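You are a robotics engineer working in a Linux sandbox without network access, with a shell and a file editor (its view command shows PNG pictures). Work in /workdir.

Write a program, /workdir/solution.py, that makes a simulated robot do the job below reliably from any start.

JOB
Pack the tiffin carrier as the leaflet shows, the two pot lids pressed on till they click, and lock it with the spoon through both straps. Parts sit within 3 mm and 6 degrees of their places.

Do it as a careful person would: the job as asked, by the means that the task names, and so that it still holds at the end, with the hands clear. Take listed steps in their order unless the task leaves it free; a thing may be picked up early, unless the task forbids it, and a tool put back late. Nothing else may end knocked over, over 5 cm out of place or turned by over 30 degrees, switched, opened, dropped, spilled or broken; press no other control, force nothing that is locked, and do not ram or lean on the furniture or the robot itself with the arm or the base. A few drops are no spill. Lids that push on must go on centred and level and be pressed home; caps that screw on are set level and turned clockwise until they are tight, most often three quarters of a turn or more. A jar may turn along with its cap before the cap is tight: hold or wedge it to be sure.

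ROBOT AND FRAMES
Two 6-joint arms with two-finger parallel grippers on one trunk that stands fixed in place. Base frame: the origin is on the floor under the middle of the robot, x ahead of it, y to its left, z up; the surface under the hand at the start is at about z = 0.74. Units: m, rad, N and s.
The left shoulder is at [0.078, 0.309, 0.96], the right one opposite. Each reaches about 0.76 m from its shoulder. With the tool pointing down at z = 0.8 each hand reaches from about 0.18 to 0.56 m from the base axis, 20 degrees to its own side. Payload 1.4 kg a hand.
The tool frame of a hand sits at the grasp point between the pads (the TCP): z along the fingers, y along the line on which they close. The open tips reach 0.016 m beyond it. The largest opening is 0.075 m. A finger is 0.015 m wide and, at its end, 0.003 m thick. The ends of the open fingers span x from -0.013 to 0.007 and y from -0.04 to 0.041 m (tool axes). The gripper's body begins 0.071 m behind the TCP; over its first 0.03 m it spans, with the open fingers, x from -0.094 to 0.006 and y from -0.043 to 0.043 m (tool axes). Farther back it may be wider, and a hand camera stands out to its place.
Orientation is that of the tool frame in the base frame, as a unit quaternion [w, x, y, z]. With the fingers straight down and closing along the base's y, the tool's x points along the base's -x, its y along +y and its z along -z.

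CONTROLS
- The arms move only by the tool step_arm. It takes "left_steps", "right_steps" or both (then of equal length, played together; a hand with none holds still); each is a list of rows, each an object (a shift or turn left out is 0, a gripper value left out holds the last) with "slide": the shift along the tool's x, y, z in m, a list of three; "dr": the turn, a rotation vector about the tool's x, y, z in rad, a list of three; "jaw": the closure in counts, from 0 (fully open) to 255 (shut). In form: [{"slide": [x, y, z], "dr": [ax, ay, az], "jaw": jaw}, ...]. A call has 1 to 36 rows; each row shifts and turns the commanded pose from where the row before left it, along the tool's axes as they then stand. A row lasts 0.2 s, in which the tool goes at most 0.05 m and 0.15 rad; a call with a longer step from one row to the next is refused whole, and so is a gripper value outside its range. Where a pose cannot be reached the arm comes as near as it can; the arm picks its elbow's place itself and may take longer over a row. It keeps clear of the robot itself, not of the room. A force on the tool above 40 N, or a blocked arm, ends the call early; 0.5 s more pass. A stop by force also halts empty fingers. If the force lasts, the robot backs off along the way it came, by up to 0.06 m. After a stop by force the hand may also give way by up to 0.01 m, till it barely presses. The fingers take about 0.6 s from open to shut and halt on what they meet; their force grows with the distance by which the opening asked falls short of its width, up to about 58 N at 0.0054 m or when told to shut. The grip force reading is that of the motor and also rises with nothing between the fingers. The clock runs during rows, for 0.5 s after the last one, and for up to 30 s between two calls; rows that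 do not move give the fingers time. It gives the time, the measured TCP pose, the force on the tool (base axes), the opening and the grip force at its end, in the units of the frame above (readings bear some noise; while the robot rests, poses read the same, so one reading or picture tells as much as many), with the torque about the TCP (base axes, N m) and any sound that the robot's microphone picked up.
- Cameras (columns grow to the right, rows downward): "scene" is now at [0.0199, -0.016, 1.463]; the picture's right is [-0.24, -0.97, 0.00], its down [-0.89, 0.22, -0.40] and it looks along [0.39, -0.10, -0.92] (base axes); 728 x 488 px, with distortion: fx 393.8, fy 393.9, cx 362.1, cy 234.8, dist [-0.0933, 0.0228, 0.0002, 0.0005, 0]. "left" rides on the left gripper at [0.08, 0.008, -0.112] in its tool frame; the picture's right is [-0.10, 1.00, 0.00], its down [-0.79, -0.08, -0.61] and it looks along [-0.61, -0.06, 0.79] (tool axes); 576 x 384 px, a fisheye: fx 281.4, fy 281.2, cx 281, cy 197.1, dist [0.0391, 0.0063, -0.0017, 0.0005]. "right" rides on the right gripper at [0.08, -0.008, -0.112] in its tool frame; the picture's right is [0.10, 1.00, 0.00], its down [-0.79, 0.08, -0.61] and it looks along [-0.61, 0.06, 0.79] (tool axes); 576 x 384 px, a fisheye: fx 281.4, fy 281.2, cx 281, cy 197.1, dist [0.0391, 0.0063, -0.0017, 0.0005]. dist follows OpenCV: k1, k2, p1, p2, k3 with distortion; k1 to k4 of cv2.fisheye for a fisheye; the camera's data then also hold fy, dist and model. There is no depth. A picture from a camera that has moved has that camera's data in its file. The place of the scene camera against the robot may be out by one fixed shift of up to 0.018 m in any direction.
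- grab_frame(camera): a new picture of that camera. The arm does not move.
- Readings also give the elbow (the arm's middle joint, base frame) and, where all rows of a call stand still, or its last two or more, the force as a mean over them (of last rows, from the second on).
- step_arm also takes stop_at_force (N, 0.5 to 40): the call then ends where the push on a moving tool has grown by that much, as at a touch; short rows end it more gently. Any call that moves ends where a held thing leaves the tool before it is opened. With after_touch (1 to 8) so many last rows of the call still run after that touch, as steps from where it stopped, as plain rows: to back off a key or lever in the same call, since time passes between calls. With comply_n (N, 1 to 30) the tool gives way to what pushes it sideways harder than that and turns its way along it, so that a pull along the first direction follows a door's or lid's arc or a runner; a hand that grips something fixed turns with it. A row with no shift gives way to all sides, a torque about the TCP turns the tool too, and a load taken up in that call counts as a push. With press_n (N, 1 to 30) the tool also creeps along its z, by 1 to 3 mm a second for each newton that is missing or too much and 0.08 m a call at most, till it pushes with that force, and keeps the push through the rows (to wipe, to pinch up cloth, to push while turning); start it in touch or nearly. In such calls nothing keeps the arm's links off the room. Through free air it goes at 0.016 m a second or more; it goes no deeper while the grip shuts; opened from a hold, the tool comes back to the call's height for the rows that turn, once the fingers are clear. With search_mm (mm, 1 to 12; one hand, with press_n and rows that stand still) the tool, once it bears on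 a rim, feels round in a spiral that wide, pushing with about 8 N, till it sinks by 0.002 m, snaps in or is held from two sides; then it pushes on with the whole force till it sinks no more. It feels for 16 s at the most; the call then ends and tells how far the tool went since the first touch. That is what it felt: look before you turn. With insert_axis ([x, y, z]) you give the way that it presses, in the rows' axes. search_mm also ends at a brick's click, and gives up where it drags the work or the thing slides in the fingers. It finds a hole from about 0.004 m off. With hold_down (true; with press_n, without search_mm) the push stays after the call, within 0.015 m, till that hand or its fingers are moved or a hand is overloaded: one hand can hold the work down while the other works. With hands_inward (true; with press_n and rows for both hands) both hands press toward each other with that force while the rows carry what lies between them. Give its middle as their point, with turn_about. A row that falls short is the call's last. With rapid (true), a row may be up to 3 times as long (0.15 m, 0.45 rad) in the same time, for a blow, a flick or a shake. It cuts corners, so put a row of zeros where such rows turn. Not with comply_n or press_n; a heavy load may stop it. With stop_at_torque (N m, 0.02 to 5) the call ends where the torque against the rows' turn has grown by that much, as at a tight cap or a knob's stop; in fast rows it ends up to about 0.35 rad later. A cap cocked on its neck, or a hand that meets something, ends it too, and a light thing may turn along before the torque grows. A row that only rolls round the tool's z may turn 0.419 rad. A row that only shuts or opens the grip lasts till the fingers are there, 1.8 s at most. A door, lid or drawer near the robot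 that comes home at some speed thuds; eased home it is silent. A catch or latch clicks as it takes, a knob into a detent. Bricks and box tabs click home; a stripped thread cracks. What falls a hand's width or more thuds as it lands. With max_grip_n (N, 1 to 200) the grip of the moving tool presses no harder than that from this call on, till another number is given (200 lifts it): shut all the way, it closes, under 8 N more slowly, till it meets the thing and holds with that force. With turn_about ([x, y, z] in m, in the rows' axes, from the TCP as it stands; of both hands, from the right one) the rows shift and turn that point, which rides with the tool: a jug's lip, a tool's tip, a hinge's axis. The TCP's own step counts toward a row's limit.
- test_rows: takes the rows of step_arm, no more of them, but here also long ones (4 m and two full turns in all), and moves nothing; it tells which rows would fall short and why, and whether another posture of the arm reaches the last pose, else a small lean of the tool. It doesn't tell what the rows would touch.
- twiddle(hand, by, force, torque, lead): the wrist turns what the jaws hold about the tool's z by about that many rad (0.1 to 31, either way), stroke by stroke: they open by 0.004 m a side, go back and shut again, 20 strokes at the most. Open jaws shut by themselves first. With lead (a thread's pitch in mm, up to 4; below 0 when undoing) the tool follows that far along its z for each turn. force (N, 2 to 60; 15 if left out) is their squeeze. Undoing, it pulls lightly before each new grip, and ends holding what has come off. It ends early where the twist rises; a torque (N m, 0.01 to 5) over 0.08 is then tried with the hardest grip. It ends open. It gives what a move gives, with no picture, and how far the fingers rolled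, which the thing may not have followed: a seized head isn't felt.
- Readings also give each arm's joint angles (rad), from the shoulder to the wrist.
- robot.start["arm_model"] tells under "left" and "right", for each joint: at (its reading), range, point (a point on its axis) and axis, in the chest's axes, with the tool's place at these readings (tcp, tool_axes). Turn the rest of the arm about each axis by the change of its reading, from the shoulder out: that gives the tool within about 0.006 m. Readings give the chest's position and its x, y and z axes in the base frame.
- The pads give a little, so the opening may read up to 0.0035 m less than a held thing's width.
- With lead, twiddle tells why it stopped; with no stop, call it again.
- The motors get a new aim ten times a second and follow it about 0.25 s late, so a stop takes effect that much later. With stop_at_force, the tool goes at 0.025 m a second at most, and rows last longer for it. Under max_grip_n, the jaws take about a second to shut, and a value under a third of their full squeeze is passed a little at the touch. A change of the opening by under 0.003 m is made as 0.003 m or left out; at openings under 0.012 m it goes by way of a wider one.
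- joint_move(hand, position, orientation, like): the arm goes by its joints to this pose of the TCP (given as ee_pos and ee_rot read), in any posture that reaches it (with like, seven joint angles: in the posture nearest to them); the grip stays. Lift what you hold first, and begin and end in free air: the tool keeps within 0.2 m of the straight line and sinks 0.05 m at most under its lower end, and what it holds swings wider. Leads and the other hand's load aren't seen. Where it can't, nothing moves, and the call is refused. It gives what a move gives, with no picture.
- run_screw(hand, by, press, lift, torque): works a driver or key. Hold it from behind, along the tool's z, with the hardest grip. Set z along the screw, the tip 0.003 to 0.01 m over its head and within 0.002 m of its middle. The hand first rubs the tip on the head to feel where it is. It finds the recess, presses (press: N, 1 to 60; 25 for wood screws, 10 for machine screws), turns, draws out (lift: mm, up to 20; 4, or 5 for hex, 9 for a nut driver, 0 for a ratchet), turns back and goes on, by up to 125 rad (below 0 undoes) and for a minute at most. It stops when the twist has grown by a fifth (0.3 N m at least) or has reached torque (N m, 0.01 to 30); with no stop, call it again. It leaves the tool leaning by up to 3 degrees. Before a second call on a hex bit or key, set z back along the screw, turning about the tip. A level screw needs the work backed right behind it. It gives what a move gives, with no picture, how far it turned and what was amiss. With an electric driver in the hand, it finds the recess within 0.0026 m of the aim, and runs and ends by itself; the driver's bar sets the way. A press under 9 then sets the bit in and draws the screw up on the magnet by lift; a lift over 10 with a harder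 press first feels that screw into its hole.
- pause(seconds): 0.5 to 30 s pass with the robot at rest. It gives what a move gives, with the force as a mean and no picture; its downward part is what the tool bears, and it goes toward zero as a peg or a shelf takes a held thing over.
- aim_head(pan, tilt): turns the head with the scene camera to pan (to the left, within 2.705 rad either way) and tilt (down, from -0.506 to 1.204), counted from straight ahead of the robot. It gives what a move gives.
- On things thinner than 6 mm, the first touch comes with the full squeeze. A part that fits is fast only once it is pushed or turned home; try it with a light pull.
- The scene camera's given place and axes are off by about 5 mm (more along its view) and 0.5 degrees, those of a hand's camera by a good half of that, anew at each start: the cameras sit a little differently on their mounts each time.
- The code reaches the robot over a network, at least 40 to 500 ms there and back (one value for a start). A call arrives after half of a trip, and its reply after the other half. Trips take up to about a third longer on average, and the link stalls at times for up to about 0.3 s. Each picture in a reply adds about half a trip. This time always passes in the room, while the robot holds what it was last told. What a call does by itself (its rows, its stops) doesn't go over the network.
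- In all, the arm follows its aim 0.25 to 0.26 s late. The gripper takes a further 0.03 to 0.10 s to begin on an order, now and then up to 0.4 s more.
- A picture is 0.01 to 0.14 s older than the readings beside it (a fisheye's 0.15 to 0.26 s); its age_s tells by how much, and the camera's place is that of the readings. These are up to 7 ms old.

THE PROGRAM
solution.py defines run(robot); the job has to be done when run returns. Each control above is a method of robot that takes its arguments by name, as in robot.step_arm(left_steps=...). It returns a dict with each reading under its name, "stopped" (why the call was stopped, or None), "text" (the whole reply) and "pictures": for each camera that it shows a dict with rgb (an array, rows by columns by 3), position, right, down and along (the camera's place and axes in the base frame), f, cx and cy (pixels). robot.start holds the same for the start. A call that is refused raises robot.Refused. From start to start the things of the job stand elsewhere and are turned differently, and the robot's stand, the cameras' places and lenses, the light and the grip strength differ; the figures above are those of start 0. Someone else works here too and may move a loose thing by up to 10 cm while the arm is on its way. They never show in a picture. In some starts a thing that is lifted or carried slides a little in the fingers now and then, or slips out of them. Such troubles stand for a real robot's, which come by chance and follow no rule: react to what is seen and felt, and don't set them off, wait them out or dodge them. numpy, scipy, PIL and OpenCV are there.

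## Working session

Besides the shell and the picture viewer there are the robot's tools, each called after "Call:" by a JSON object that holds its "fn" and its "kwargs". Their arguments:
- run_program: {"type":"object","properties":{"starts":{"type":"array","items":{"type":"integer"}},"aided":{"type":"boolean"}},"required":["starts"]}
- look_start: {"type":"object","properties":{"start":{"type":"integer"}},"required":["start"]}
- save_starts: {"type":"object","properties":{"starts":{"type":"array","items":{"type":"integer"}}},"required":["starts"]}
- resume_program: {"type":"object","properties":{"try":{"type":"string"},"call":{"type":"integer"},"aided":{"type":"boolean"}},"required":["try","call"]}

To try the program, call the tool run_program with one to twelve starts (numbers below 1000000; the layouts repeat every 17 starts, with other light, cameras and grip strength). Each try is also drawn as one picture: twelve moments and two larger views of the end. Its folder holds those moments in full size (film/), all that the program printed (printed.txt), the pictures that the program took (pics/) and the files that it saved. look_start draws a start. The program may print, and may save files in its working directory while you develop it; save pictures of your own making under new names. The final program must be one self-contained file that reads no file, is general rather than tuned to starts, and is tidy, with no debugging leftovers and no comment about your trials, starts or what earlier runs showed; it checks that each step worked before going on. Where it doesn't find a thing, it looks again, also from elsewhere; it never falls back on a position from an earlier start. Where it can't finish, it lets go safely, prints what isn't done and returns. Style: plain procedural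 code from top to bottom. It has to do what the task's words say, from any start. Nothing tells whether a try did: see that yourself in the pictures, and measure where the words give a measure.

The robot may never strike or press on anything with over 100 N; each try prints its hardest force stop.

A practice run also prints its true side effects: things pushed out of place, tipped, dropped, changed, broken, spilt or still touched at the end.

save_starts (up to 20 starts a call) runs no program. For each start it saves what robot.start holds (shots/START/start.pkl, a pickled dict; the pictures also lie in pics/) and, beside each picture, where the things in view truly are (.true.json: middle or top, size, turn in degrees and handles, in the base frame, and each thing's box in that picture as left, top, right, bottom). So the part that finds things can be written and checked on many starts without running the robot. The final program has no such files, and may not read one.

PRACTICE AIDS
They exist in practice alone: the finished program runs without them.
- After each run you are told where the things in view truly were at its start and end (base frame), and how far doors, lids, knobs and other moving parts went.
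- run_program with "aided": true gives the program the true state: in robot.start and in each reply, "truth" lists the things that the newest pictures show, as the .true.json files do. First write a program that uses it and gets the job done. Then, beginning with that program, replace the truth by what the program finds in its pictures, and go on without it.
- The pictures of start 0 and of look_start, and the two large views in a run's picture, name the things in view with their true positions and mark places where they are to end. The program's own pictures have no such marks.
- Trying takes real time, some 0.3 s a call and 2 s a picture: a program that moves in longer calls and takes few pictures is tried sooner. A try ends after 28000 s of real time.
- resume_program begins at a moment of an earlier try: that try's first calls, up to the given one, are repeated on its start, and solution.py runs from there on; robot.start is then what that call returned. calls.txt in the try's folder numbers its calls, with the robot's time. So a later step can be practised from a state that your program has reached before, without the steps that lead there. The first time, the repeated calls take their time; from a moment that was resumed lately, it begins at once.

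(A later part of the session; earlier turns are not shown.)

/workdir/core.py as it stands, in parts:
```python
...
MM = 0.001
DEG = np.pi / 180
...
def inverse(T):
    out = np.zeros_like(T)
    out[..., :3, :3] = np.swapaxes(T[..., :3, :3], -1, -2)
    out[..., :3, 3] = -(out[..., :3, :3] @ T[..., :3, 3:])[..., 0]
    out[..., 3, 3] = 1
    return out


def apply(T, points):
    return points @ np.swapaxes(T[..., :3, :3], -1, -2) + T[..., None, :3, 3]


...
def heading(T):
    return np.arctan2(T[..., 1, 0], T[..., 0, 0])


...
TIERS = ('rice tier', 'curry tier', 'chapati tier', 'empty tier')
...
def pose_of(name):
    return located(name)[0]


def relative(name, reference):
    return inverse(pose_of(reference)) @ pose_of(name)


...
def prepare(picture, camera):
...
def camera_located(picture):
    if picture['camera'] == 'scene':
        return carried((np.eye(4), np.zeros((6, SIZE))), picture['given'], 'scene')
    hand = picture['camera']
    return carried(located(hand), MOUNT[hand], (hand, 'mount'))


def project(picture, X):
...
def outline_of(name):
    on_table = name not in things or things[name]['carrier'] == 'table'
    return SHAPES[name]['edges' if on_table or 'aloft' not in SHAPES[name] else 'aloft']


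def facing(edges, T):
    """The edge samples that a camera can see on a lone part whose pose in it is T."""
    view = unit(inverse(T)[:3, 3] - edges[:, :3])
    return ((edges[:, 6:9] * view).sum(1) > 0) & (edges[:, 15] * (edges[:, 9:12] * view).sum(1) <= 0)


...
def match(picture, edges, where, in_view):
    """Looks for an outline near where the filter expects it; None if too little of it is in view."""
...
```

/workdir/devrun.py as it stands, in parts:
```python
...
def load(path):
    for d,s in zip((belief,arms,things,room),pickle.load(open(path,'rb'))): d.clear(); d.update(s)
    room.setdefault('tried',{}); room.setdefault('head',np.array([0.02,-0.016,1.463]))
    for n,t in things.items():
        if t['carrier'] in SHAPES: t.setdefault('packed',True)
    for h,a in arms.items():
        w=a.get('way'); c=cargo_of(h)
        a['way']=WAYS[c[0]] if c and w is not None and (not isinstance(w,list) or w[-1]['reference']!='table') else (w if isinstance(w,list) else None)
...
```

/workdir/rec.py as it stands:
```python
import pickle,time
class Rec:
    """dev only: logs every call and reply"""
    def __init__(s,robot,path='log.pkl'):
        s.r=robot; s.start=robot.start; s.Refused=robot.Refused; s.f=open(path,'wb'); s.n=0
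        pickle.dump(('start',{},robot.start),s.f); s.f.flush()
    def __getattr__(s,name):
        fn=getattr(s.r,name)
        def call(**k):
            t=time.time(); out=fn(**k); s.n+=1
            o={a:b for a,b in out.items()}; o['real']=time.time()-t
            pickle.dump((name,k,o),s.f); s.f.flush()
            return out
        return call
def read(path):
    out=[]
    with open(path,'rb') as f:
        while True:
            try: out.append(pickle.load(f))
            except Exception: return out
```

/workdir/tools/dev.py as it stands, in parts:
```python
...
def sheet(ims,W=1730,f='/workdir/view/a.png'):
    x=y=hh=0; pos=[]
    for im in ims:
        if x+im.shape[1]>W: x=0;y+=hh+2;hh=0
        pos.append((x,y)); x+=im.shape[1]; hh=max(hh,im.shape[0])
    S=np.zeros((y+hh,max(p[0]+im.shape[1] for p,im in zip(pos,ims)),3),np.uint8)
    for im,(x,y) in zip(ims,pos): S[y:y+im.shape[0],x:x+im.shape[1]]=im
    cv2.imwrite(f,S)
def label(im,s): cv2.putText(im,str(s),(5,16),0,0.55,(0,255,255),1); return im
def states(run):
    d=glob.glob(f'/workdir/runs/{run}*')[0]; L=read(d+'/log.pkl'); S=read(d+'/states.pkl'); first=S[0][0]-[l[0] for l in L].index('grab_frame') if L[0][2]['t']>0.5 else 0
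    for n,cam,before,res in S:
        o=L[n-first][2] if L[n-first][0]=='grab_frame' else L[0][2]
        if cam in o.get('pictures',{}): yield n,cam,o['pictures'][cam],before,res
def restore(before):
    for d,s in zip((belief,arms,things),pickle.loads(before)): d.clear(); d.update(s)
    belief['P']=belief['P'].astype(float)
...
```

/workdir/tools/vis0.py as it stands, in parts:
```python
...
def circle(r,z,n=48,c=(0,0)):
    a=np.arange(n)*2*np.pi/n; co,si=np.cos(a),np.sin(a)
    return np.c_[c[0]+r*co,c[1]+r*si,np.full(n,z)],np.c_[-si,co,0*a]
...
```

```bash
cd /workdir; grep -l "spoon" shots/0/pics/*.json | head; python - <<'E'
import json
d=json.load(open('/workdir/shots/0/pics/000_scene.true.json'))
print(d.keys())
for t in d['things']:
    if 'spoon' in t['name'] or 'handle' in t['name'] or 'frame' in t['name'] or 'red' in t['name']: print(t)
E
```

```text
shots/0/pics/000_left.true.json
shots/0/pics/000_right.true.json
shots/0/pics/000_scene.true.json
dict_keys(['time_s', 'things'])
{'name': 'tiffin frame', 'centre': [0.441, -0.11, 0.854], 'size': [0.124, 0.124, 0.228], 'yaw': -86.0, 'tilt': 0, 'foot_top_z': [0.74, 0.968], 'box': [313, 102, 389, 211]}
{'name': 'red pickle pot', 'centre': [0.668, 0.288, 0.753], 'size': [0.04, 0.04, 0.026], 'yaw': -113.0, 'tilt': 0, 'foot_top_z': [0.74, 0.766], 'box': [149, 127, 172, 148]}
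{'name': 'carrying handle', 'centre': [0.314, -0.09, 0.764], 'size': [0.138, 0.03, 0.049], 'yaw': -87.0, 'tilt': 0, 'foot_top_z': [0.74, 0.789], 'box': [324, 224, 395, 257]}
{'name': 'locking spoon', 'centre': [0.534, -0.476, 0.756], 'size': [0.185, 0.028, 0.006], 'yaw': -72.0, 'tilt': 0, 'foot_top_z': [0.753, 0.759], 'box': [468, 94, 530, 132]}
{'name': 'red pot lid', 'centre': [0.197, -0.039, 0.745], 'size': [0.046, 0.046, 0.011], 'yaw': -87.0, 'tilt': 0, 'foot_top_z': [0.74, 0.751], 'box': [336, 290, 360, 308]}
```

```bash
cd /workdir/runs; for r in 85 87 94 96 97 98 100 86 88 92 101; do echo "== $r"; grep -E "(step|aligned|left)\[[0-9]+\] spoon @frame 14" 028_start$r/trace.txt | tail -3 | cut -c1-125; done; ls 028_start101; ls 028_start101/film 028_start101/pics | head -30
```

```text
== 85
  step[770] spoon @frame 14,208: [0.4 -0.3 0.8 -0.3 0.6 -0.1] +-[0.4 0.2 0.5 0.7 0.3]
  left[775] spoon @frame 14,208: [-0.1 -0.4 -0.6 0.1 -0.4 0.2] +-[0.2 0.2 0.3 0.8 0.2]
  left[779] spoon @frame 14,208: [0.0 -0.4 -0.6 0.4 -0.4 0.3] +-[0.2 0.1 0.2 0.6 0.1]
== 87
  step[874] spoon @frame 14,210: [-0.7 0.3 -0.5 -0.5 -0.1 0.2] +-[0.3 0.2 0.3 0.7 0.2]
  left[879] spoon @frame 14,208: [-1.3 -0.0 -0.3 -0.1 -0.1 0.3] +-[0.2 0.2 0.3 0.8 0.2]
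  left[883] spoon @frame 14,208: [-1.2 0.1 -0.3 0.2 -0.2 0.3] +-[0.2 0.1 0.2 0.7 0.1]
== 94
  step[813] spoon @frame 14,210: [-0.7 0.7 -2.2 -0.5 0.3 0.3] +-[0.3 0.2 0.2 0.6 0.2]
  left[818] spoon @frame 14,208: [-0.7 0.1 -0.6 -0.1 -0.1 0.6] +-[0.2 0.2 0.2 0.7 0.1]
  left[822] spoon @frame 14,208: [-0.8 0.1 -0.5 -0.1 -0.1 0.6] +-[0.2 0.1 0.2 0.6 0.1]
== 96
  step[805] spoon @frame 14,210: [0.3 -1.0 -1.1 -0.4 0.2 0.1] +-[0.3 0.3 0.3 0.8 0.3]
  left[810] spoon @frame 14,208: [-0.3 -1.4 -0.6 -0.3 -0.4 0.2] +-[0.3 0.2 0.3 0.9 0.2]
  left[814] spoon @frame 14,208: [-0.3 -1.2 -0.7 -0.1 -0.3 0.1] +-[0.2 0.2 0.2 0.7 0.2]
== 97
  step[1104] spoon @frame 14,210: [-1.2 0.7 -1.4 -0.6 0.6 0.3] +-[0.3 0.3 0.3 0.7 0.3]
  left[1113] spoon @frame 14,208: [0.0 -1.9 0.1 -0.8 0.4 1.4] +-[0.3 0.3 0.3 1.0 0.2]
  left[1117] spoon @frame 14,208: [-0.2 -1.7 -0.0 -0.9 0.3 1.3] +-[0.2 0.2 0.2 0.9 0.2]
== 98
  step[984] spoon @frame 14,210: [0.5 1.0 -1.2 -1.1 -0.1 -0.1] +-[0.4 0.3 0.3 0.8 0.2]
  left[989] spoon @frame 14,208: [0.4 0.4 0.5 0.3 -0.0 0.4] +-[0.3 0.3 0.3 0.8 0.2]
  left[993] spoon @frame 14,208: [-0.2 -0.0 0.6 0.3 0.2 0.7] +-[0.2 0.2 0.2 0.7 0.2]
== 100
  step[821] spoon @frame 14,210: [0.9 1.8 -1.6 0.1 0.8 -0.2] +-[0.4 0.1 0.2 0.4 0.1]
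  left[826] spoon @frame 14,208: [-0.2 1.8 -1.2 -0.3 -0.0 0.2] +-[0.4 0.5 0.4 0.9 0.3]
  left[830] spoon @frame 14,208: [0.0 1.6 -1.1 -0.4 -0.0 0.2] +-[0.2 0.2 0.2 0.6 0.1]
== 86
  step[894] spoon @frame 14,210: [0.5 1.1 -2.5 -0.6 0.5 -0.6] +-[0.3 0.2 0.2 0.4 0.1]
  left[899] spoon @frame 14,208: [0.9 0.9 -0.7 -0.1 -0.4 -0.6] +-[0.3 0.2 0.2 0.7 0.1]
  left[903] spoon @frame 14,208: [0.7 0.9 -0.9 0.1 -0.4 -0.6] +-[0.2 0.1 0.2 0.6 0.1]
== 88
  step[883] spoon @frame 14,210: [-0.6 1.1 -0.5 -0.2 0.2 0.2] +-[0.3 0.2 0.5 0.7 0.3]
  left[888] spoon @frame 14,208: [-1.0 0.7 -0.2 -0.6 -0.2 0.2] +-[0.2 0.2 0.3 0.9 0.2]
  left[892] spoon @frame 14,208: [-1.2 0.7 -0.3 -0.7 -0.2 0.3] +-[0.2 0.2 0.2 0.7 0.1]
== 92
  step[1130] spoon @frame 14,208: [-0.8 0.3 -0.0 -0.5 -0.6 0.3] +-[0.3 0.2 0.3 0.6 0.2]
  left[1135] spoon @frame 14,208: [-0.7 -0.0 -0.2 -0.3 -0.3 0.3] +-[0.2 0.2 0.2 0.8 0.1]
  left[1139] spoon @frame 14,208: [-0.6 -0.1 -0.1 -0.3 -0.3 0.4] +-[0.2 0.1 0.2 0.6 0.1]
== 101
  step[1272] spoon @frame 14,211: [-1.7 4.0 -1.3 0.9 -0.3 -0.2] +-[0.3 0.2 0.3 0.6 0.2]
  left[1297] spoon @frame 14,208: [-1.3 0.6 0.5 0.8 0.1 -0.5] +-[0.3 0.2 0.3 0.8 0.2]
  left[1301] spoon @frame 14,208: [-1.4 0.7 0.2 0.9 0.1 -0.5] +-[0.2 0.2 0.2 0.7 0.1]
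calls.txt
ck_100.pkl
ck_1020.pkl
ck_1053.pkl
ck_108.pkl
ck_1082.pkl
ck_1111.pkl
ck_1140.pkl
ck_1167.pkl
ck_1196.pkl
ck_1204.pkl
ck_1216.pkl
ck_1221.pkl
ck_1233.pkl
ck_1264.pkl
ck_129.pkl
ck_136.pkl
ck_156.pkl
ck_164.pkl
ck_196.pkl
ck_204.pkl
ck_222.pkl
ck_229.pkl
ck_235.pkl
ck_263.pkl
ck_27.pkl
ck_271.pkl
ck_291.pkl
ck_298.pkl
ck_329.pkl
ck_336.pkl
ck_353.pkl
ck_360.pkl
ck_383.pkl
ck_390.pkl
ck_409.pkl
ck_416.pkl
ck_43.pkl
ck_439.pkl
ck_446.pkl
ck_466.pkl
ck_485.pkl
ck_496.pkl
ck_51.pkl
ck_512.pkl
ck_530.pkl
ck_552.pkl
ck_578.pkl
ck_586.pkl
ck_617.pkl
ck_627.pkl
ck_638.pkl
ck_656.pkl
ck_66.pkl
ck_667.pkl
ck_694.pkl
ck_701.pkl
ck_729.pkl
ck_736.pkl
ck_74.pkl
ck_789.pkl
ck_798.pkl
ck_830.pkl
ck_834.pkl
ck_850.pkl
ck_862.pkl
ck_867.pkl
ck_883.pkl
ck_904.pkl
ck_913.pkl
ck_948.pkl
ck_969.pkl
ck_996.pkl
film
film.png
log.pkl
ov
pics
printed.txt
solution.py
states.pkl
trace.txt
028_start101/film:
00_0s.png
01_1527s.png
02_1662s.png
03_1735s.png
04_1790s.png
05_1831s.png
06_1852s.png
07_1872s.png
08_1889s.png
09_1900s.png
10_1914s.png
11_1945s.png

028_start101/pics:
000_left.json
000_left.png
000_right.json
000_right.png
000_scene.json
000_scene.png
011_scene.json
011_scene.png
014_right.json
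014_right.png
017_right.json
017_right.png
020_right.json
020_right.png
023_right.json
```

```bash
cd /workdir/tools; export OMP_NUM_THREADS=1; cat > s24.py <<'E'
"""estimated end places on the frame"""
from dev import *
for run in sys.argv[1:]:
    d=glob.glob(f'/workdir/runs/{run}*')[0]; S=read(d+'/states.pkl'); restore(S[-1][2])
    print(run,' '.join(f"{n[:3]}{(relative(n,'frame')[:2,3]*1e3).round(1)}" for n in (*TIERS,'top lid','handle','spoon','red pot','green pot')), 'hd %.0f'%(heading(pose_of('frame'))/DEG), (pose_of('frame')[:3,3]*1e3).round(0))
E
python s24.py 028_start{85,87,94,96,97,98,100,86,88,92,101}; ls ../runs/028_start101/pics | tail -5; cat ../runs/028_start101/pics/$(ls ../runs/028_start101/pics | grep json | tail -1) | head -c 600
```

```text
028_start85 ric[-1.2  0.8] cur[-0.6  0.2] cha[-0.9 -0.4] emp[-2.  -0.4] top[-1.1  0. ] han[-1.3  0.3] spo[14.1 -0.4] red[-2.3 25.5] gre[ -3.5 -26.4] hd -138 [ 411. -131.  740.]
028_start87 ric[-1.5  0.3] cur[-1.4  0.4] cha[-1.  -0.1] emp[-0.4 -0. ] top[-0.1  1.9] han[0.2 0.2] spo[12.8  0.1] red[-1.9 25.7] gre[  0.2 -26.2] hd -129 [362. -81. 740.]
028_start94 ric[-1.1  0.3] cur[-1.2  0.1] cha[-0.9 -0.3] emp[-1.5 -1.6] top[ 0.4 -1.2] han[0.2 0.5] spo[13.3  0. ] red[-2.5 25.1] gre[ -1.3 -25.8] hd -142 [ 402. -149.  740.]
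028_start96 ric[-0.7  0.6] cur[-0.6 -0.2] cha[-0.6 -0.7] emp[-1.7 -0.5] top[-1.1  0. ] han[-0.5 -0.8] spo[13.7 -1.2] red[-0.8 26.1] gre[ -3.2 -26. ] hd -141 [ 422. -147.  740.]
028_start97 ric[-1.4  0.5] cur[-0.8  0.1] cha[-0.8 -0.5] emp[-0.7  0.2] top[-0.4  0.2] han[ 1.5 -0.5] spo[13.8 -1.7] red[-1.4 26.2] gre[ -2.2 -25.8] hd -137 [ 395. -132.  740.]
028_start98 ric[-1.2  0.5] cur[-1.8  0.3] cha[-1.5  0.5] emp[-1.7  0.6] top[-2.2  0.7] han[-0.1  0.7] spo[13.9 -0. ] red[-2.  26.6] gre[ -2.  -25.1] hd -142 [ 426. -138.  740.]
028_start100 ric[-1.1  1. ] cur[-0.1  1. ] cha[-0.4  1. ] emp[0.2 0.8] top[-0.9  2.2] han[-0.5  0.6] spo[14.1  1.5] red[ 0.8 26.6] gre[ -0.4 -25.2] hd -135 [ 385. -118.  740.]
028_start86 ric[-1.3  0.4] cur[-1.2  0.4] cha[-0.2  0.9] emp[-0.2  0.5] top[0.5 0.6] han[-0.9  0.5] spo[14.8  0.9] red[-0.2 26.7] gre[  0.  -23.9] hd -145 [ 409. -181.  740.]
028_start88 ric[-0.8  0.1] cur[-1.4 -0.1] cha[-0.8  0.3] emp[-0.6 -0.5] top[ 0.  -0.3] han[0.8 0.2] spo[12.9  0.6] red[-1.4 25.8] gre[ -0.9 -25.6] hd -139 [ 393. -129.  740.]
028_start92 ric[-1.5 -0.1] cur[-1.2 -0.1] cha[-1.1 -0.2] emp[-0.  -0.6] top[-0.4 -0.6] han[0.2 0.6] spo[13.4 -0.1] red[-0.3 24.7] gre[ -0.4 -25.9] hd -128 [352. -90. 740.]
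028_start101 ric[-1.4 -0.1] cur[-1.8 -0.7] cha[-1.9 -0.6] emp[-1.8 -0.9] top[ 1.1 -1.1] han[ 0.3 -0.6] spo[12.5  0.6] red[-2.7 25.5] gre[ -2.2 -26.7] hd -151 [ 430. -209.  740.]
995_right.png
998_left.json
998_left.png
999_scene.json
999_scene.png
{"position": [0.0269, -0.0036, 1.467], "right": [-0.0503, -0.9987, 0.0], "down": [-0.8894, 0.0448, -0.4549], "along": [0.4543, -0.0229, -0.8906], "f": 377.9, "cx": 362.1, "cy": 234.8, "fy": 378.0, "dist": [-0.0933, 0.0228, 0.0002, 0.0005, 0], "model": "radial", "age_s": 0.019}
```

```bash
cd /workdir/runs; python3 - <<'E'
import re,glob,numpy as np,collections
np.set_printoptions(precision=2,suppress=True,linewidth=170)
S=collections.defaultdict(list)
for f in sorted(glob.glob('028_*/trace.txt')):
    L=[]
    for l in open(f):
        m=re.match(r'\s+(aligned|step|left|press \d+)\[(\d+)\] (.*) @(.{5}) (-?\d+),(\d+): \[([^\]]*)\]',l)
        if m: L.append((m[1],m[3],m[4],int(m[6]),np.array(m[7].split(),float)))
    for i,e in enumerate(L):
        if e[0]=='left' and e[2]!='table' and L[i-1][0]!='left':
            j=max(k for k in range(i) if L[k][0]=='aligned'); s=max(k for k in range(i) if L[k][0]=='step')
            S[e[1]].append((L[j][4],L[s][4],L[i+1][4]))
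for n,v in S.items():
    v=np.array(v); print(n,len(v))
    for k,t in enumerate(('aligned','step','left')): print('   ',t.ljust(8),v[:,k].mean(0),v[:,k].std(0))
E
```

```text
rice tier 12
    aligned  [ 0.09 -0.13 -0.48 -0.1   0.15  0.08] [0.33 0.37 0.67 0.15 0.29 0.25]
    step     [-1.28  0.24  0.88 -0.03  0.19  0.17] [0.56 0.17 0.31 0.2  0.32 0.3 ]
    left     [-1.12  0.2   0.67 -0.04  0.43  0.18] [0.5  0.3  0.19 0.13 0.28 0.38]
inner lid 1 12
    aligned  [-0.03 -0.18 -0.14 -0.14 -0.03  0.  ] [0.82 0.4  1.03 0.33 0.36 0.  ]
    step     [-0.62  0.   -0.25 -0.22 -0.18  0.  ] [0.93 0.39 0.42 0.16 0.26 0.  ]
    left     [-0.25  0.01 -0.52 -0.19 -0.39  0.  ] [0.89 0.35 0.5  0.19 0.24 0.  ]
curry tier 11
    aligned  [-0.05 -0.14  0.14 -0.11 -0.15  0.08] [0.45 0.33 0.64 0.3  0.44 0.29]
    step     [-0.31 -0.02  0.58 -0.22 -0.48  0.  ] [0.98 0.48 0.51 0.32 0.64 0.42]
    left     [ 0.01 -0.12  0.33  0.08  0.34 -0.11] [0.56 0.39 0.21 0.17 0.33 0.52]
inner lid 2 11
    aligned  [ 0.64  0.54 -0.28 -0.29 -0.25  0.  ] [0.68 0.41 1.46 0.39 0.5  0.  ]
    step     [-0.16  0.56  0.48 -0.49 -0.35  0.  ] [0.26 0.5  0.4  0.29 0.46 0.  ]
    left     [ 0.03  0.58 -0.1  -0.81  0.13  0.  ] [0.52 0.53 0.15 0.37 0.16 0.  ]
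chapati tier 11
    aligned  [-0.35 -0.3   0.15 -0.2  -0.39  0.04] [0.3  0.51 0.73 0.4  0.26 0.33]
    step     [ 0.43 -0.15  0.58 -0.42 -1.32  0.15] [0.52 0.55 0.74 0.36 0.49 0.49]
    left     [ 0.47  0.22  0.3  -0.34 -0.49 -0.08] [0.59 0.46 0.42 0.21 0.53 0.46]
inner lid 3 11
    aligned  [ 0.   -0.05 -0.6  -0.16 -0.25  0.  ] [0.77 0.46 1.36 0.31 0.38 0.  ]
    step     [-0.38  0.36  0.75 -0.25 -0.53  0.  ] [0.6  0.57 0.31 0.36 0.53 0.  ]
    left     [-0.47  0.25 -0.03 -0.13  0.12  0.  ] [0.71 0.44 0.59 0.49 0.16 0.  ]
empty tier 11
    aligned  [ 0.13  0.1   0.5  -0.01 -0.04  0.08] [0.68 0.42 0.73 0.51 0.3  0.27]
    step     [-0.3   0.13 -0.14 -0.43 -1.34 -0.25] [1.21 0.48 1.48 0.51 0.36 0.27]
    left     [ 0.15  0.1  -0.2  -0.19 -0.47 -0.26] [1.1  0.41 0.75 0.48 0.66 0.35]
red pot 11
    aligned  [ 0.08  0.05 -0.41  0.22 -0.31  0.  ] [0.41 0.37 0.74 0.35 0.36 0.  ]
    step     [-0.19 -0.54 -0.73  0.   -0.83  0.  ] [0.72 0.53 0.7  0.53 0.52 0.  ]
    left     [-0.57 -0.16 -0.65 -0.14 -0.16  0.  ] [0.64 0.48 0.55 0.35 0.27 0.  ]
green pot 11
    aligned  [ 0.28  0.04 -0.49  0.11 -0.22  0.  ] [0.3  0.45 0.44 0.43 0.45 0.  ]
    step     [-0.14  0.95 -0.53 -0.7  -0.7   0.  ] [0.59 0.38 1.35 0.64 0.55 0.  ]
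    left     [-0.38  0.31 -1.49 -0.75  0.21  0.  ] [0.51 0.38 0.59 0.45 0.38 0.  ]
red lid 11
    aligned  [ 0.68 -0.25 -0.18  0.28 -0.1   0.  ] [0.94 0.33 0.49 0.28 0.41 0.  ]
    step     [-0.08 -0.58 -1.5   0.3  -0.67  0.  ] [0.54 0.39 0.54 0.46 0.48 0.  ]
    left     [ 0.42 -0.79 -2.95  0.1  -0.35  0.  ] [0.87 0.44 0.49 0.69 0.29 0.  ]
green lid 11
    aligned  [ 0.45 -0.18  0.09  0.2  -0.09  0.  ] [0.59 0.54 0.82 0.49 0.25 0.  ]
    step     [-0.13  0.32 -0.1  -0.75 -0.59  0.  ] [0.51 0.41 1.31 0.62 0.48 0.  ]
    left     [-0.03  0.76 -2.38 -0.49 -0.28  0.  ] [0.61 0.63 1.28 0.86 0.67 0.  ]
top lid 11
    aligned  [-0.26  0.07 -0.18 -0.25  0.17  0.  ] [0.34 0.27 0.49 0.25 0.42 0.  ]
    step     [ 0.78  0.02  0.84 -0.25 -0.22  0.  ] [0.96 0.41 0.72 0.41 0.53 0.  ]
    left     [ 0.65  0.25  0.51  0.15 -0.06  0.  ] [1.02 0.62 0.74 0.25 0.35 0.  ]
handle 11
    aligned  [ 0.39  0.78  0.3   0.16 -0.25  0.  ] [0.91 0.72 0.8  0.37 0.35 0.39]
    step     [ 0.11  0.57  0.95  0.02 -0.34 -0.11] [0.6  0.76 1.6  0.41 0.4  0.75]
    left     [ 0.12  0.21  0.3  -0.12 -0.43 -0.17] [0.67 0.6  1.4  0.37 0.9  0.63]
spoon 11
    aligned  [ 1.1   0.47  0.75 -0.13  0.13  0.12] [1.41 0.78 0.75 0.3  0.58 0.18]
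    step     [-0.28  0.88 -1.05 -0.34  0.19  0.02] [0.8  1.22 0.91 0.48 0.41 0.27]
    left     [-0.47  0.06 -0.34 -0.05 -0.12  0.28] [0.61 0.9  0.47 0.49 0.23 0.5 ]
```

```bash
cd /workdir/tools; export OMP_NUM_THREADS=1; cat > s25.py <<'E'
"""zoomed end pictures of the spoon: the last three pictures before the end"""
from dev import *
ims=[]
for run in sys.argv[1:]:
    S=list(states(run))[-4:]
    for n,cam,pic,before,res in S:
        restore(before); p=prepare(pic,cam); eye=camera_located(p)[0]
        if n==S[-1][0]: continue
        for x in (-80,75):
            c=project(p,apply(inverse(eye)@pose_of('spoon'),np.array([[x*MM,0,0.005]])))[0]
            z=7; h=20; 
            M=np.array([[z,0,-(c[0]-h)*z],[0,z,-(c[1]-h)*z]],float)
            im=cv2.warpAffine((255*(pic['rgb'][:,:,::-1]/255.)**0.7).astype(np.uint8),M,(2*h*z,2*h*z),flags=cv2.INTER_CUBIC)
            for nm,col in (('spoon',(0,255,0)),('handle',(0,0,255)),('frame',(255,255,0))):
                e=outline_of(nm); T=inverse(eye)@pose_of(nm); e=e[facing(e,T)]
                for u in project(p,apply(T,e[:,:3])): cv2.circle(im,tuple(((M[:,:2]@u+M[:,2])*16).round().astype(int)),20,col,-1,cv2.LINE_AA,4)
            ims.append(label(im if cam=='scene' else im[::-1,::-1].copy(),f'{run[-3:]} {cam} {n}'))
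sheet(ims)
E
python s25.py 028_start101 028_start97 028_start85 028_start96
```

```text
(no output)
```

View /workdir/view/a.png

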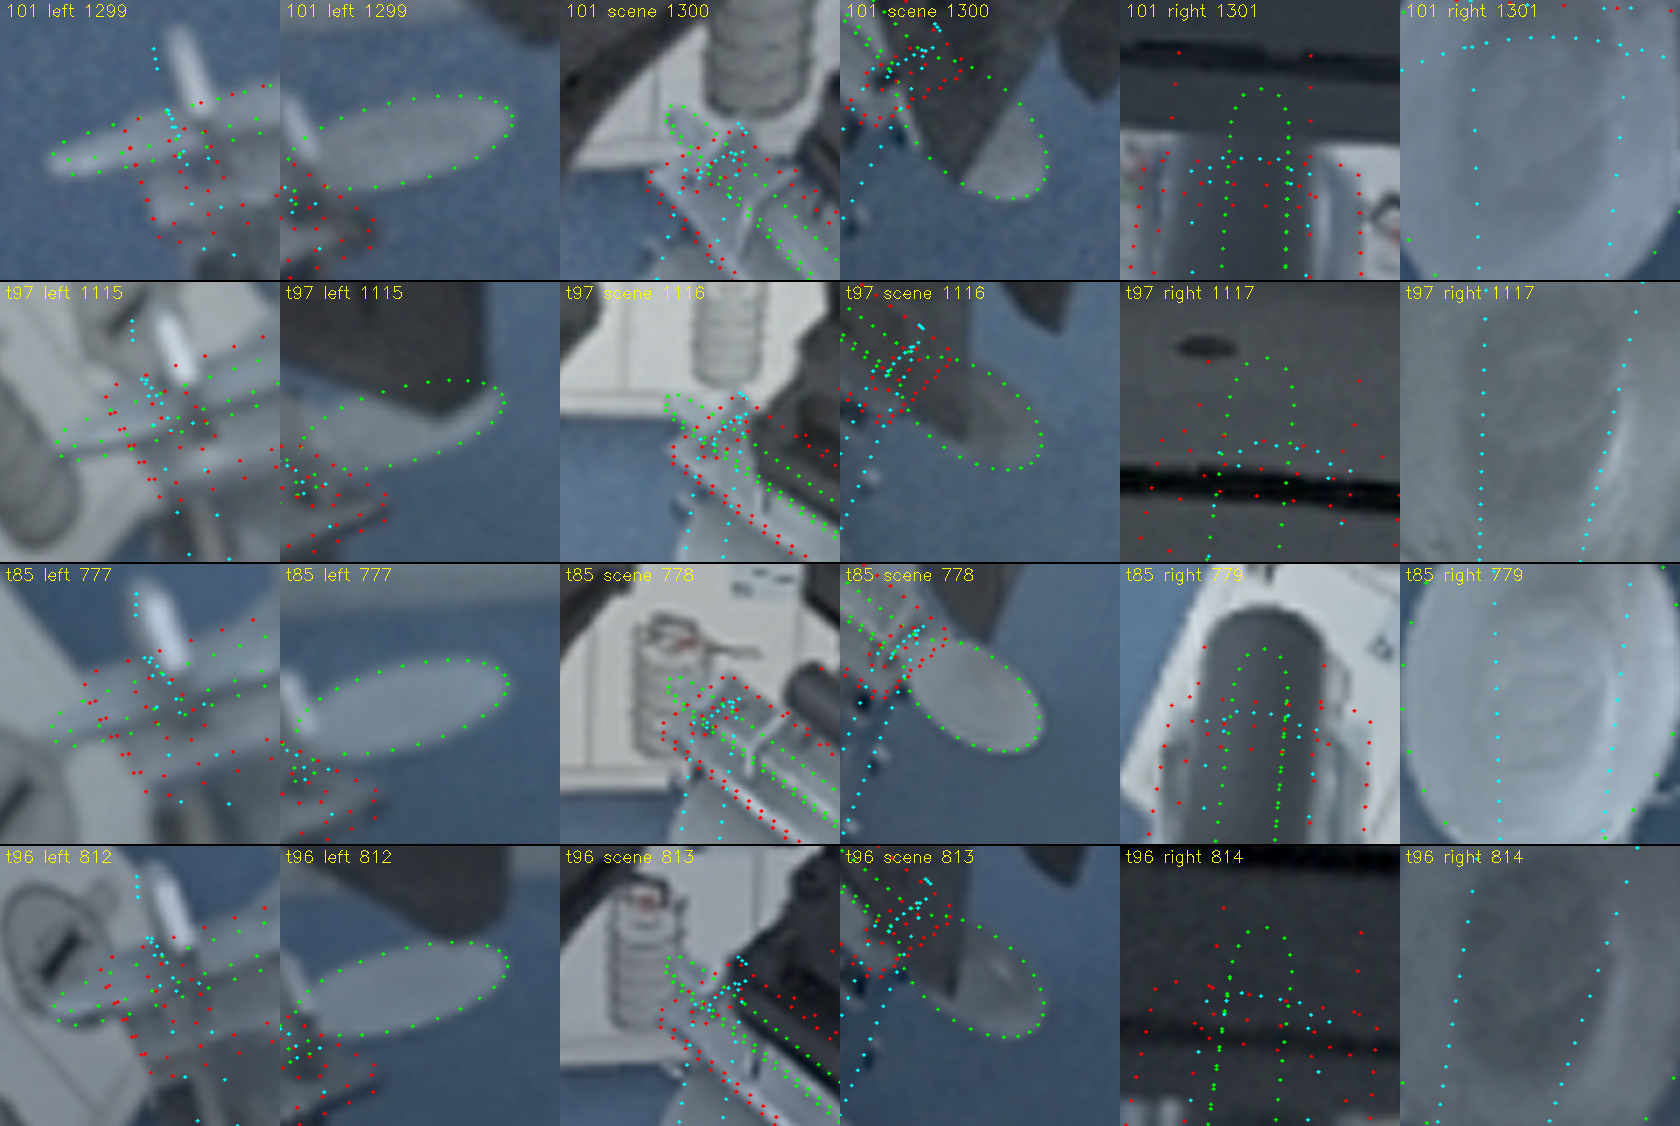

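```bash
cd /workdir/tools; export OMP_NUM_THREADS=1; cat > s26.py <<'E'
from dev import *
ims=[]
for run in sys.argv[1:]:
    S=list(states(run))[-4:]
    for n,cam,pic,before,res in S[:1]:
        restore(before); p=prepare(pic,cam); eye=camera_located(p)[0]
        print(run,cam,(inverse(pose_of('frame'))@eye)[:3,3]*1e3)
        c=project(p,apply(inverse(eye)@pose_of('frame'),np.array([[0,0,0.17]])))[0]
        z=4; h=105
        M=np.array([[z,0,-(c[0]-h)*z],[0,z,-(c[1]-h)*z]],float)
        im=cv2.warpAffine((255*(pic['rgb'][:,:,::-1]/255.)**0.7).astype(np.uint8),M,(2*h*z,2*h*z),flags=cv2.INTER_CUBIC)
        T=inverse(eye)@pose_of('frame')
        for x in (-62,-59,59,62):
          for y in (-8,8):
            P=np.array([(x,y,zz) for zz in (60,100,140,180,200,210,220)]+[(x,y*2.5/8,228)])*MM
            for u in project(p,apply(T,P)): cv2.circle(im,tuple(((M[:,:2]@u+M[:,2])*16).round().astype(int)),24,(255,255,0) if y>0 else (0,0,255),-1,cv2.LINE_AA,4)
        ims.append(label(im[::-1,::-1].copy(),f'{run[-3:]} {cam} {n}'))
sheet(ims)
E
python s26.py 028_start101 028_start85
```

```text
028_start101 left [ -77.5  -259.3   369.35]
028_start85 left [-115.02 -239.6   366.97]
```

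View /workdir/view/a.png

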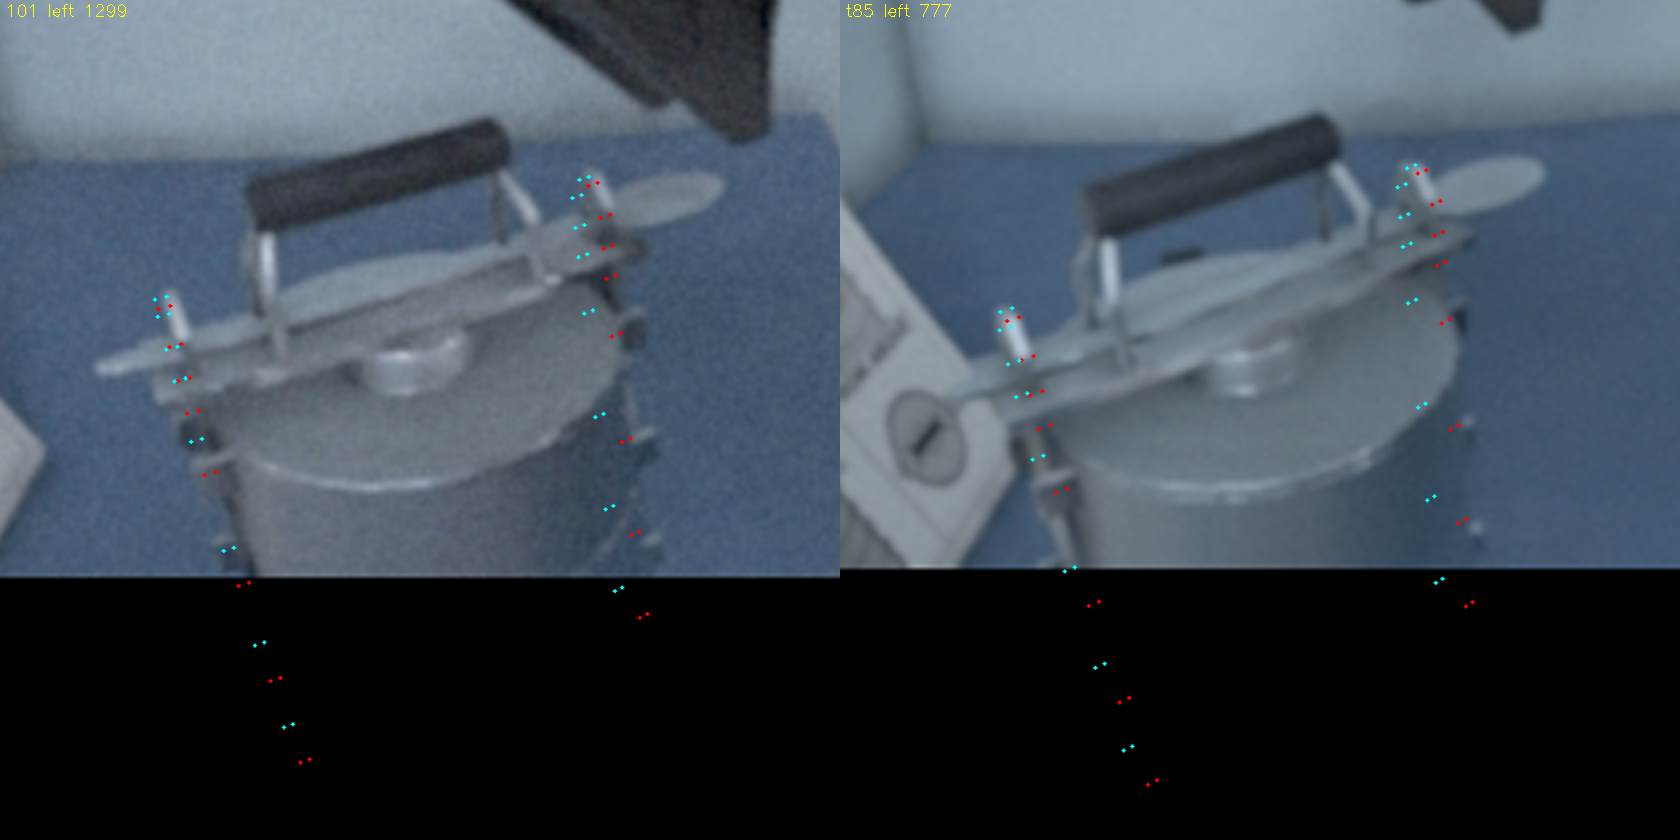

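```bash
cd /workdir/tools; export OMP_NUM_THREADS=1; cat > s27.py <<'E'
"""collects the last left/scene/right pictures of runs"""
from dev import *
out={}
for run in sys.argv[1:]:
    S=list(states(run)); out[run]=S[-30:]
pickle.dump(out,open('/tmp/ends.pkl','wb'))
E
python s27.py 028_start{85,87,94,96,97,98,100,86,88,92,101}; cat > s28.py <<'E'
from dev import *
ims=[]
for run,S in pickle.load(open('/tmp/ends.pkl','rb')).items():
    for n,cam,pic,before,res in S[-4:-2]:
        restore(before); p=prepare(pic,cam); eye=camera_located(p)[0]; T=inverse(eye)@pose_of('frame')
        for sx in (-1,1):
            c=project(p,apply(T,np.array([[sx*0.0605,0,0.218]])))[0]
            z=7; h=15
            M=np.array([[z,0,-(c[0]-h)*z],[0,z,-(c[1]-h)*z]],float)
            im=cv2.warpAffine((255*(pic['rgb'][:,:,::-1]/255.)**0.7).astype(np.uint8),M,(2*h*z,2*h*z),flags=cv2.INTER_CUBIC)
            for x in (59*sx,62*sx):
              for y in (-8,8):
                P=np.array([(x,y,zz) for zz in (210,220)]+[(x,y*2.5/8,228)])*MM
                for u in project(p,apply(T,P)): cv2.circle(im,tuple(((M[:,:2]@u+M[:,2])*16).round().astype(int)),20,(255,255,0) if y>0 else (0,0,255),-1,cv2.LINE_AA,4)
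            ims.append(label(im[::-1,::-1].copy() if cam!='scene' else im,f'{run[9:]} {cam[0]}'))
sheet(ims)
E
python s28.py
```

```text
(no output)
```

View /workdir/view/a.png

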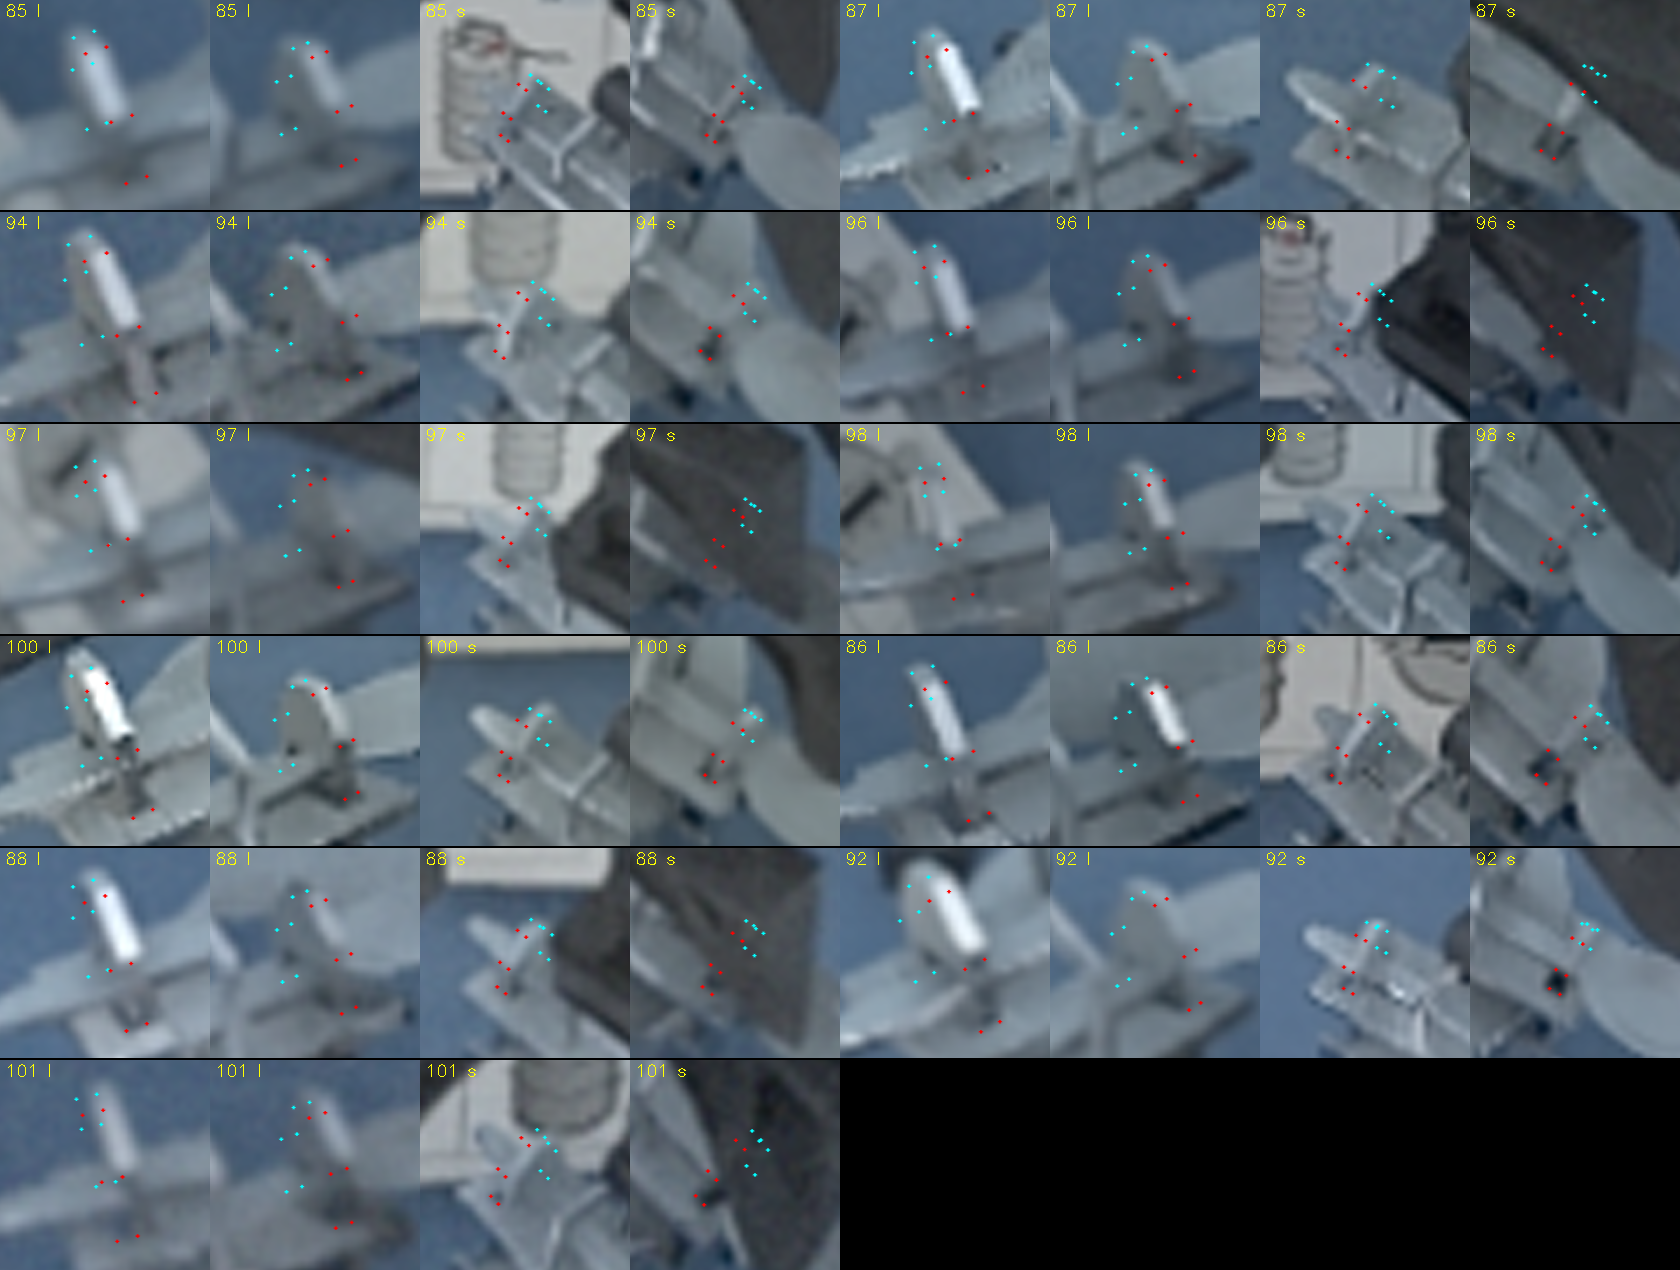

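```bash
cd /workdir/runs; python3 - <<'E'
import re,glob,numpy as np,collections
np.set_printoptions(precision=1,suppress=True,linewidth=170)
for tgt,src in ((147,157),(27,37)):
  print('slot',tgt)
  for f in sorted(glob.glob('027_*/trace.txt')+glob.glob('028_*/trace.txt')):
    L=[]
    for l in open(f):
        m=re.match(r'\s+(aligned|step|left|BLOCKED)\[(\d+)\] spoon @frame (-?\d+),(\d+): \[([^\]]*)\]',l)
        if m: L.append((m[1],int(m[3]),int(m[4]),np.array(m[5].split(),float)))
    out=[]
    for i,e in enumerate(L):
        if e[0]=='aligned' and e[1]==src and L[i+1][1]==tgt:
            j=i+1
            while j+1<len(L) and L[j+1][0]!='aligned': j+=1
            m=e[3]; ty=m[1]-90*np.radians(m[5]); tz=m[2]+90*np.radians(m[4])
            s=L[j][3]; z0={208:0,210:1.9,207:-1.9,212:3.8,205:-3.8,206:-2.66,211:2.66}.get(L[j][2],0)
            out.append(f"{'X' if L[j][0]=='BLOCKED' else 'ok'}({ty:.1f},{tz:.1f}>{s[2]+z0+90*np.radians(s[4]):.1f})")
    if out: print(' ',f[:12],' '.join(out),'| rest',[e[3][2] for e in L if e[0]=='left'][-1:])
E
```

```text
slot 147
  027_start72/ ok(0.8,1.7>-0.9) | rest [np.float64(-1.0)]
  027_start74/ ok(0.2,-0.3>-1.2) | rest [np.float64(-0.6)]
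  027_start76/ ok(0.4,-0.1>0.2) ok(0.3,-0.4>-0.9) | rest [np.float64(-1.1)]
  027_start84/ ok(-0.3,0.0>-0.0) | rest [np.float64(2.0)]
  028_start100 ok(-0.2,0.2>0.3) | rest [np.float64(-1.1)]
  028_start101 X(0.0,0.2>-3.1) ok(-0.1,2.2>1.0) | rest [np.float64(0.2)]
  028_start85/ ok(-0.4,-0.0>-1.3) | rest [np.float64(-0.6)]
  028_start86/ X(2.7,0.1>-3.4) ok(0.3,2.3>0.4) | rest [np.float64(-0.9)]
  028_start87/ ok(0.9,-0.1>0.9) | rest [np.float64(-0.3)]
  028_start88/ X(0.3,0.4>-3.7) ok(-0.3,2.1>0.8) | rest [np.float64(-0.3)]
  028_start92/ ok(0.3,0.2>0.0) | rest [np.float64(-0.1)]
  028_start94/ X(-0.2,0.0>-4.0) ok(0.7,2.0>0.2) | rest [np.float64(-0.5)]
  028_start96/ ok(-0.8,0.1>0.4) | rest [np.float64(-0.7)]
  028_start97/ ok(0.7,-0.5>-0.1) | rest [np.float64(-0.0)]
  028_start98/ X(-0.2,-0.2>-5.9) X(0.2,0.2>-3.4) X(0.5,-2.5>-6.2) X(2.6,-0.5>-5.0) X(-2.5,-3.1>-5.3) ok(-0.0,3.4>-0.3) | rest [np.float64(0.6)]
slot 27
  027_start72/ ok(0.6,0.1>1.2) | rest [np.float64(-1.0)]
  027_start74/ ok(-0.0,-0.6>-0.6) | rest [np.float64(-0.6)]
  027_start76/ ok(1.0,0.6>0.7) X(0.8,0.4>-0.8) X(0.3,1.2>-3.6) X(-0.1,-2.0>-1.6) X(1.8,0.2>-5.0) X(-1.1,-0.1>0.4) X(-0.3,-0.7>-0.7) X(0.8,-3.2>-8.0) X(2.6,-0.4>-6.9) X(1.2,-2.6>-1.0) X(-0.2,-2.9>-2.4) X(-2.1,-2.6>-3.8) ok(-1.1,-0.5>0.4) | rest [np.float64(-1.1)]
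  027_start84/ ok(0.2,0.7>0.3) | rest [np.float64(2.0)]
  028_start100 ok(0.6,-0.7>-0.1) | rest [np.float64(-1.1)]
  028_start101 ok(-0.9,1.5>1.2) X(0.6,0.6>1.6) X(-0.6,2.1>1.3) X(1.4,4.0>-7.2) X(2.2,0.9>0.8) X(-0.8,7.0>-4.7) X(-0.9,2.4>2.5) X(0.6,1.4>0.4) X(1.8,-3.3>-5.8) X(2.0,1.1>0.9) ok(-2.1,1.9>0.6) | rest [np.float64(0.2)]
  028_start85/ ok(-0.2,0.7>0.8) | rest [np.float64(-0.6)]
  028_start86/ ok(-1.3,2.4>1.6) | rest [np.float64(-0.9)]
  028_start87/ X(0.6,0.6>-2.6) ok(0.1,2.5>1.4) | rest [np.float64(-0.3)]
  028_start88/ ok(0.9,2.0>1.3) | rest [np.float64(-0.3)]
  028_start92/ ok(-0.4,2.6>0.6) | rest [np.float64(-0.1)]
  028_start94/ ok(0.0,0.4>0.3) | rest [np.float64(-0.5)]
  028_start96/ ok(-0.7,1.5>0.9) | rest [np.float64(-0.7)]
  028_start97/ ok(0.5,1.7>2.2) | rest [np.float64(-0.0)]
  028_start98/ ok(-0.3,2.7>1.4) | rest [np.float64(0.6)]
```

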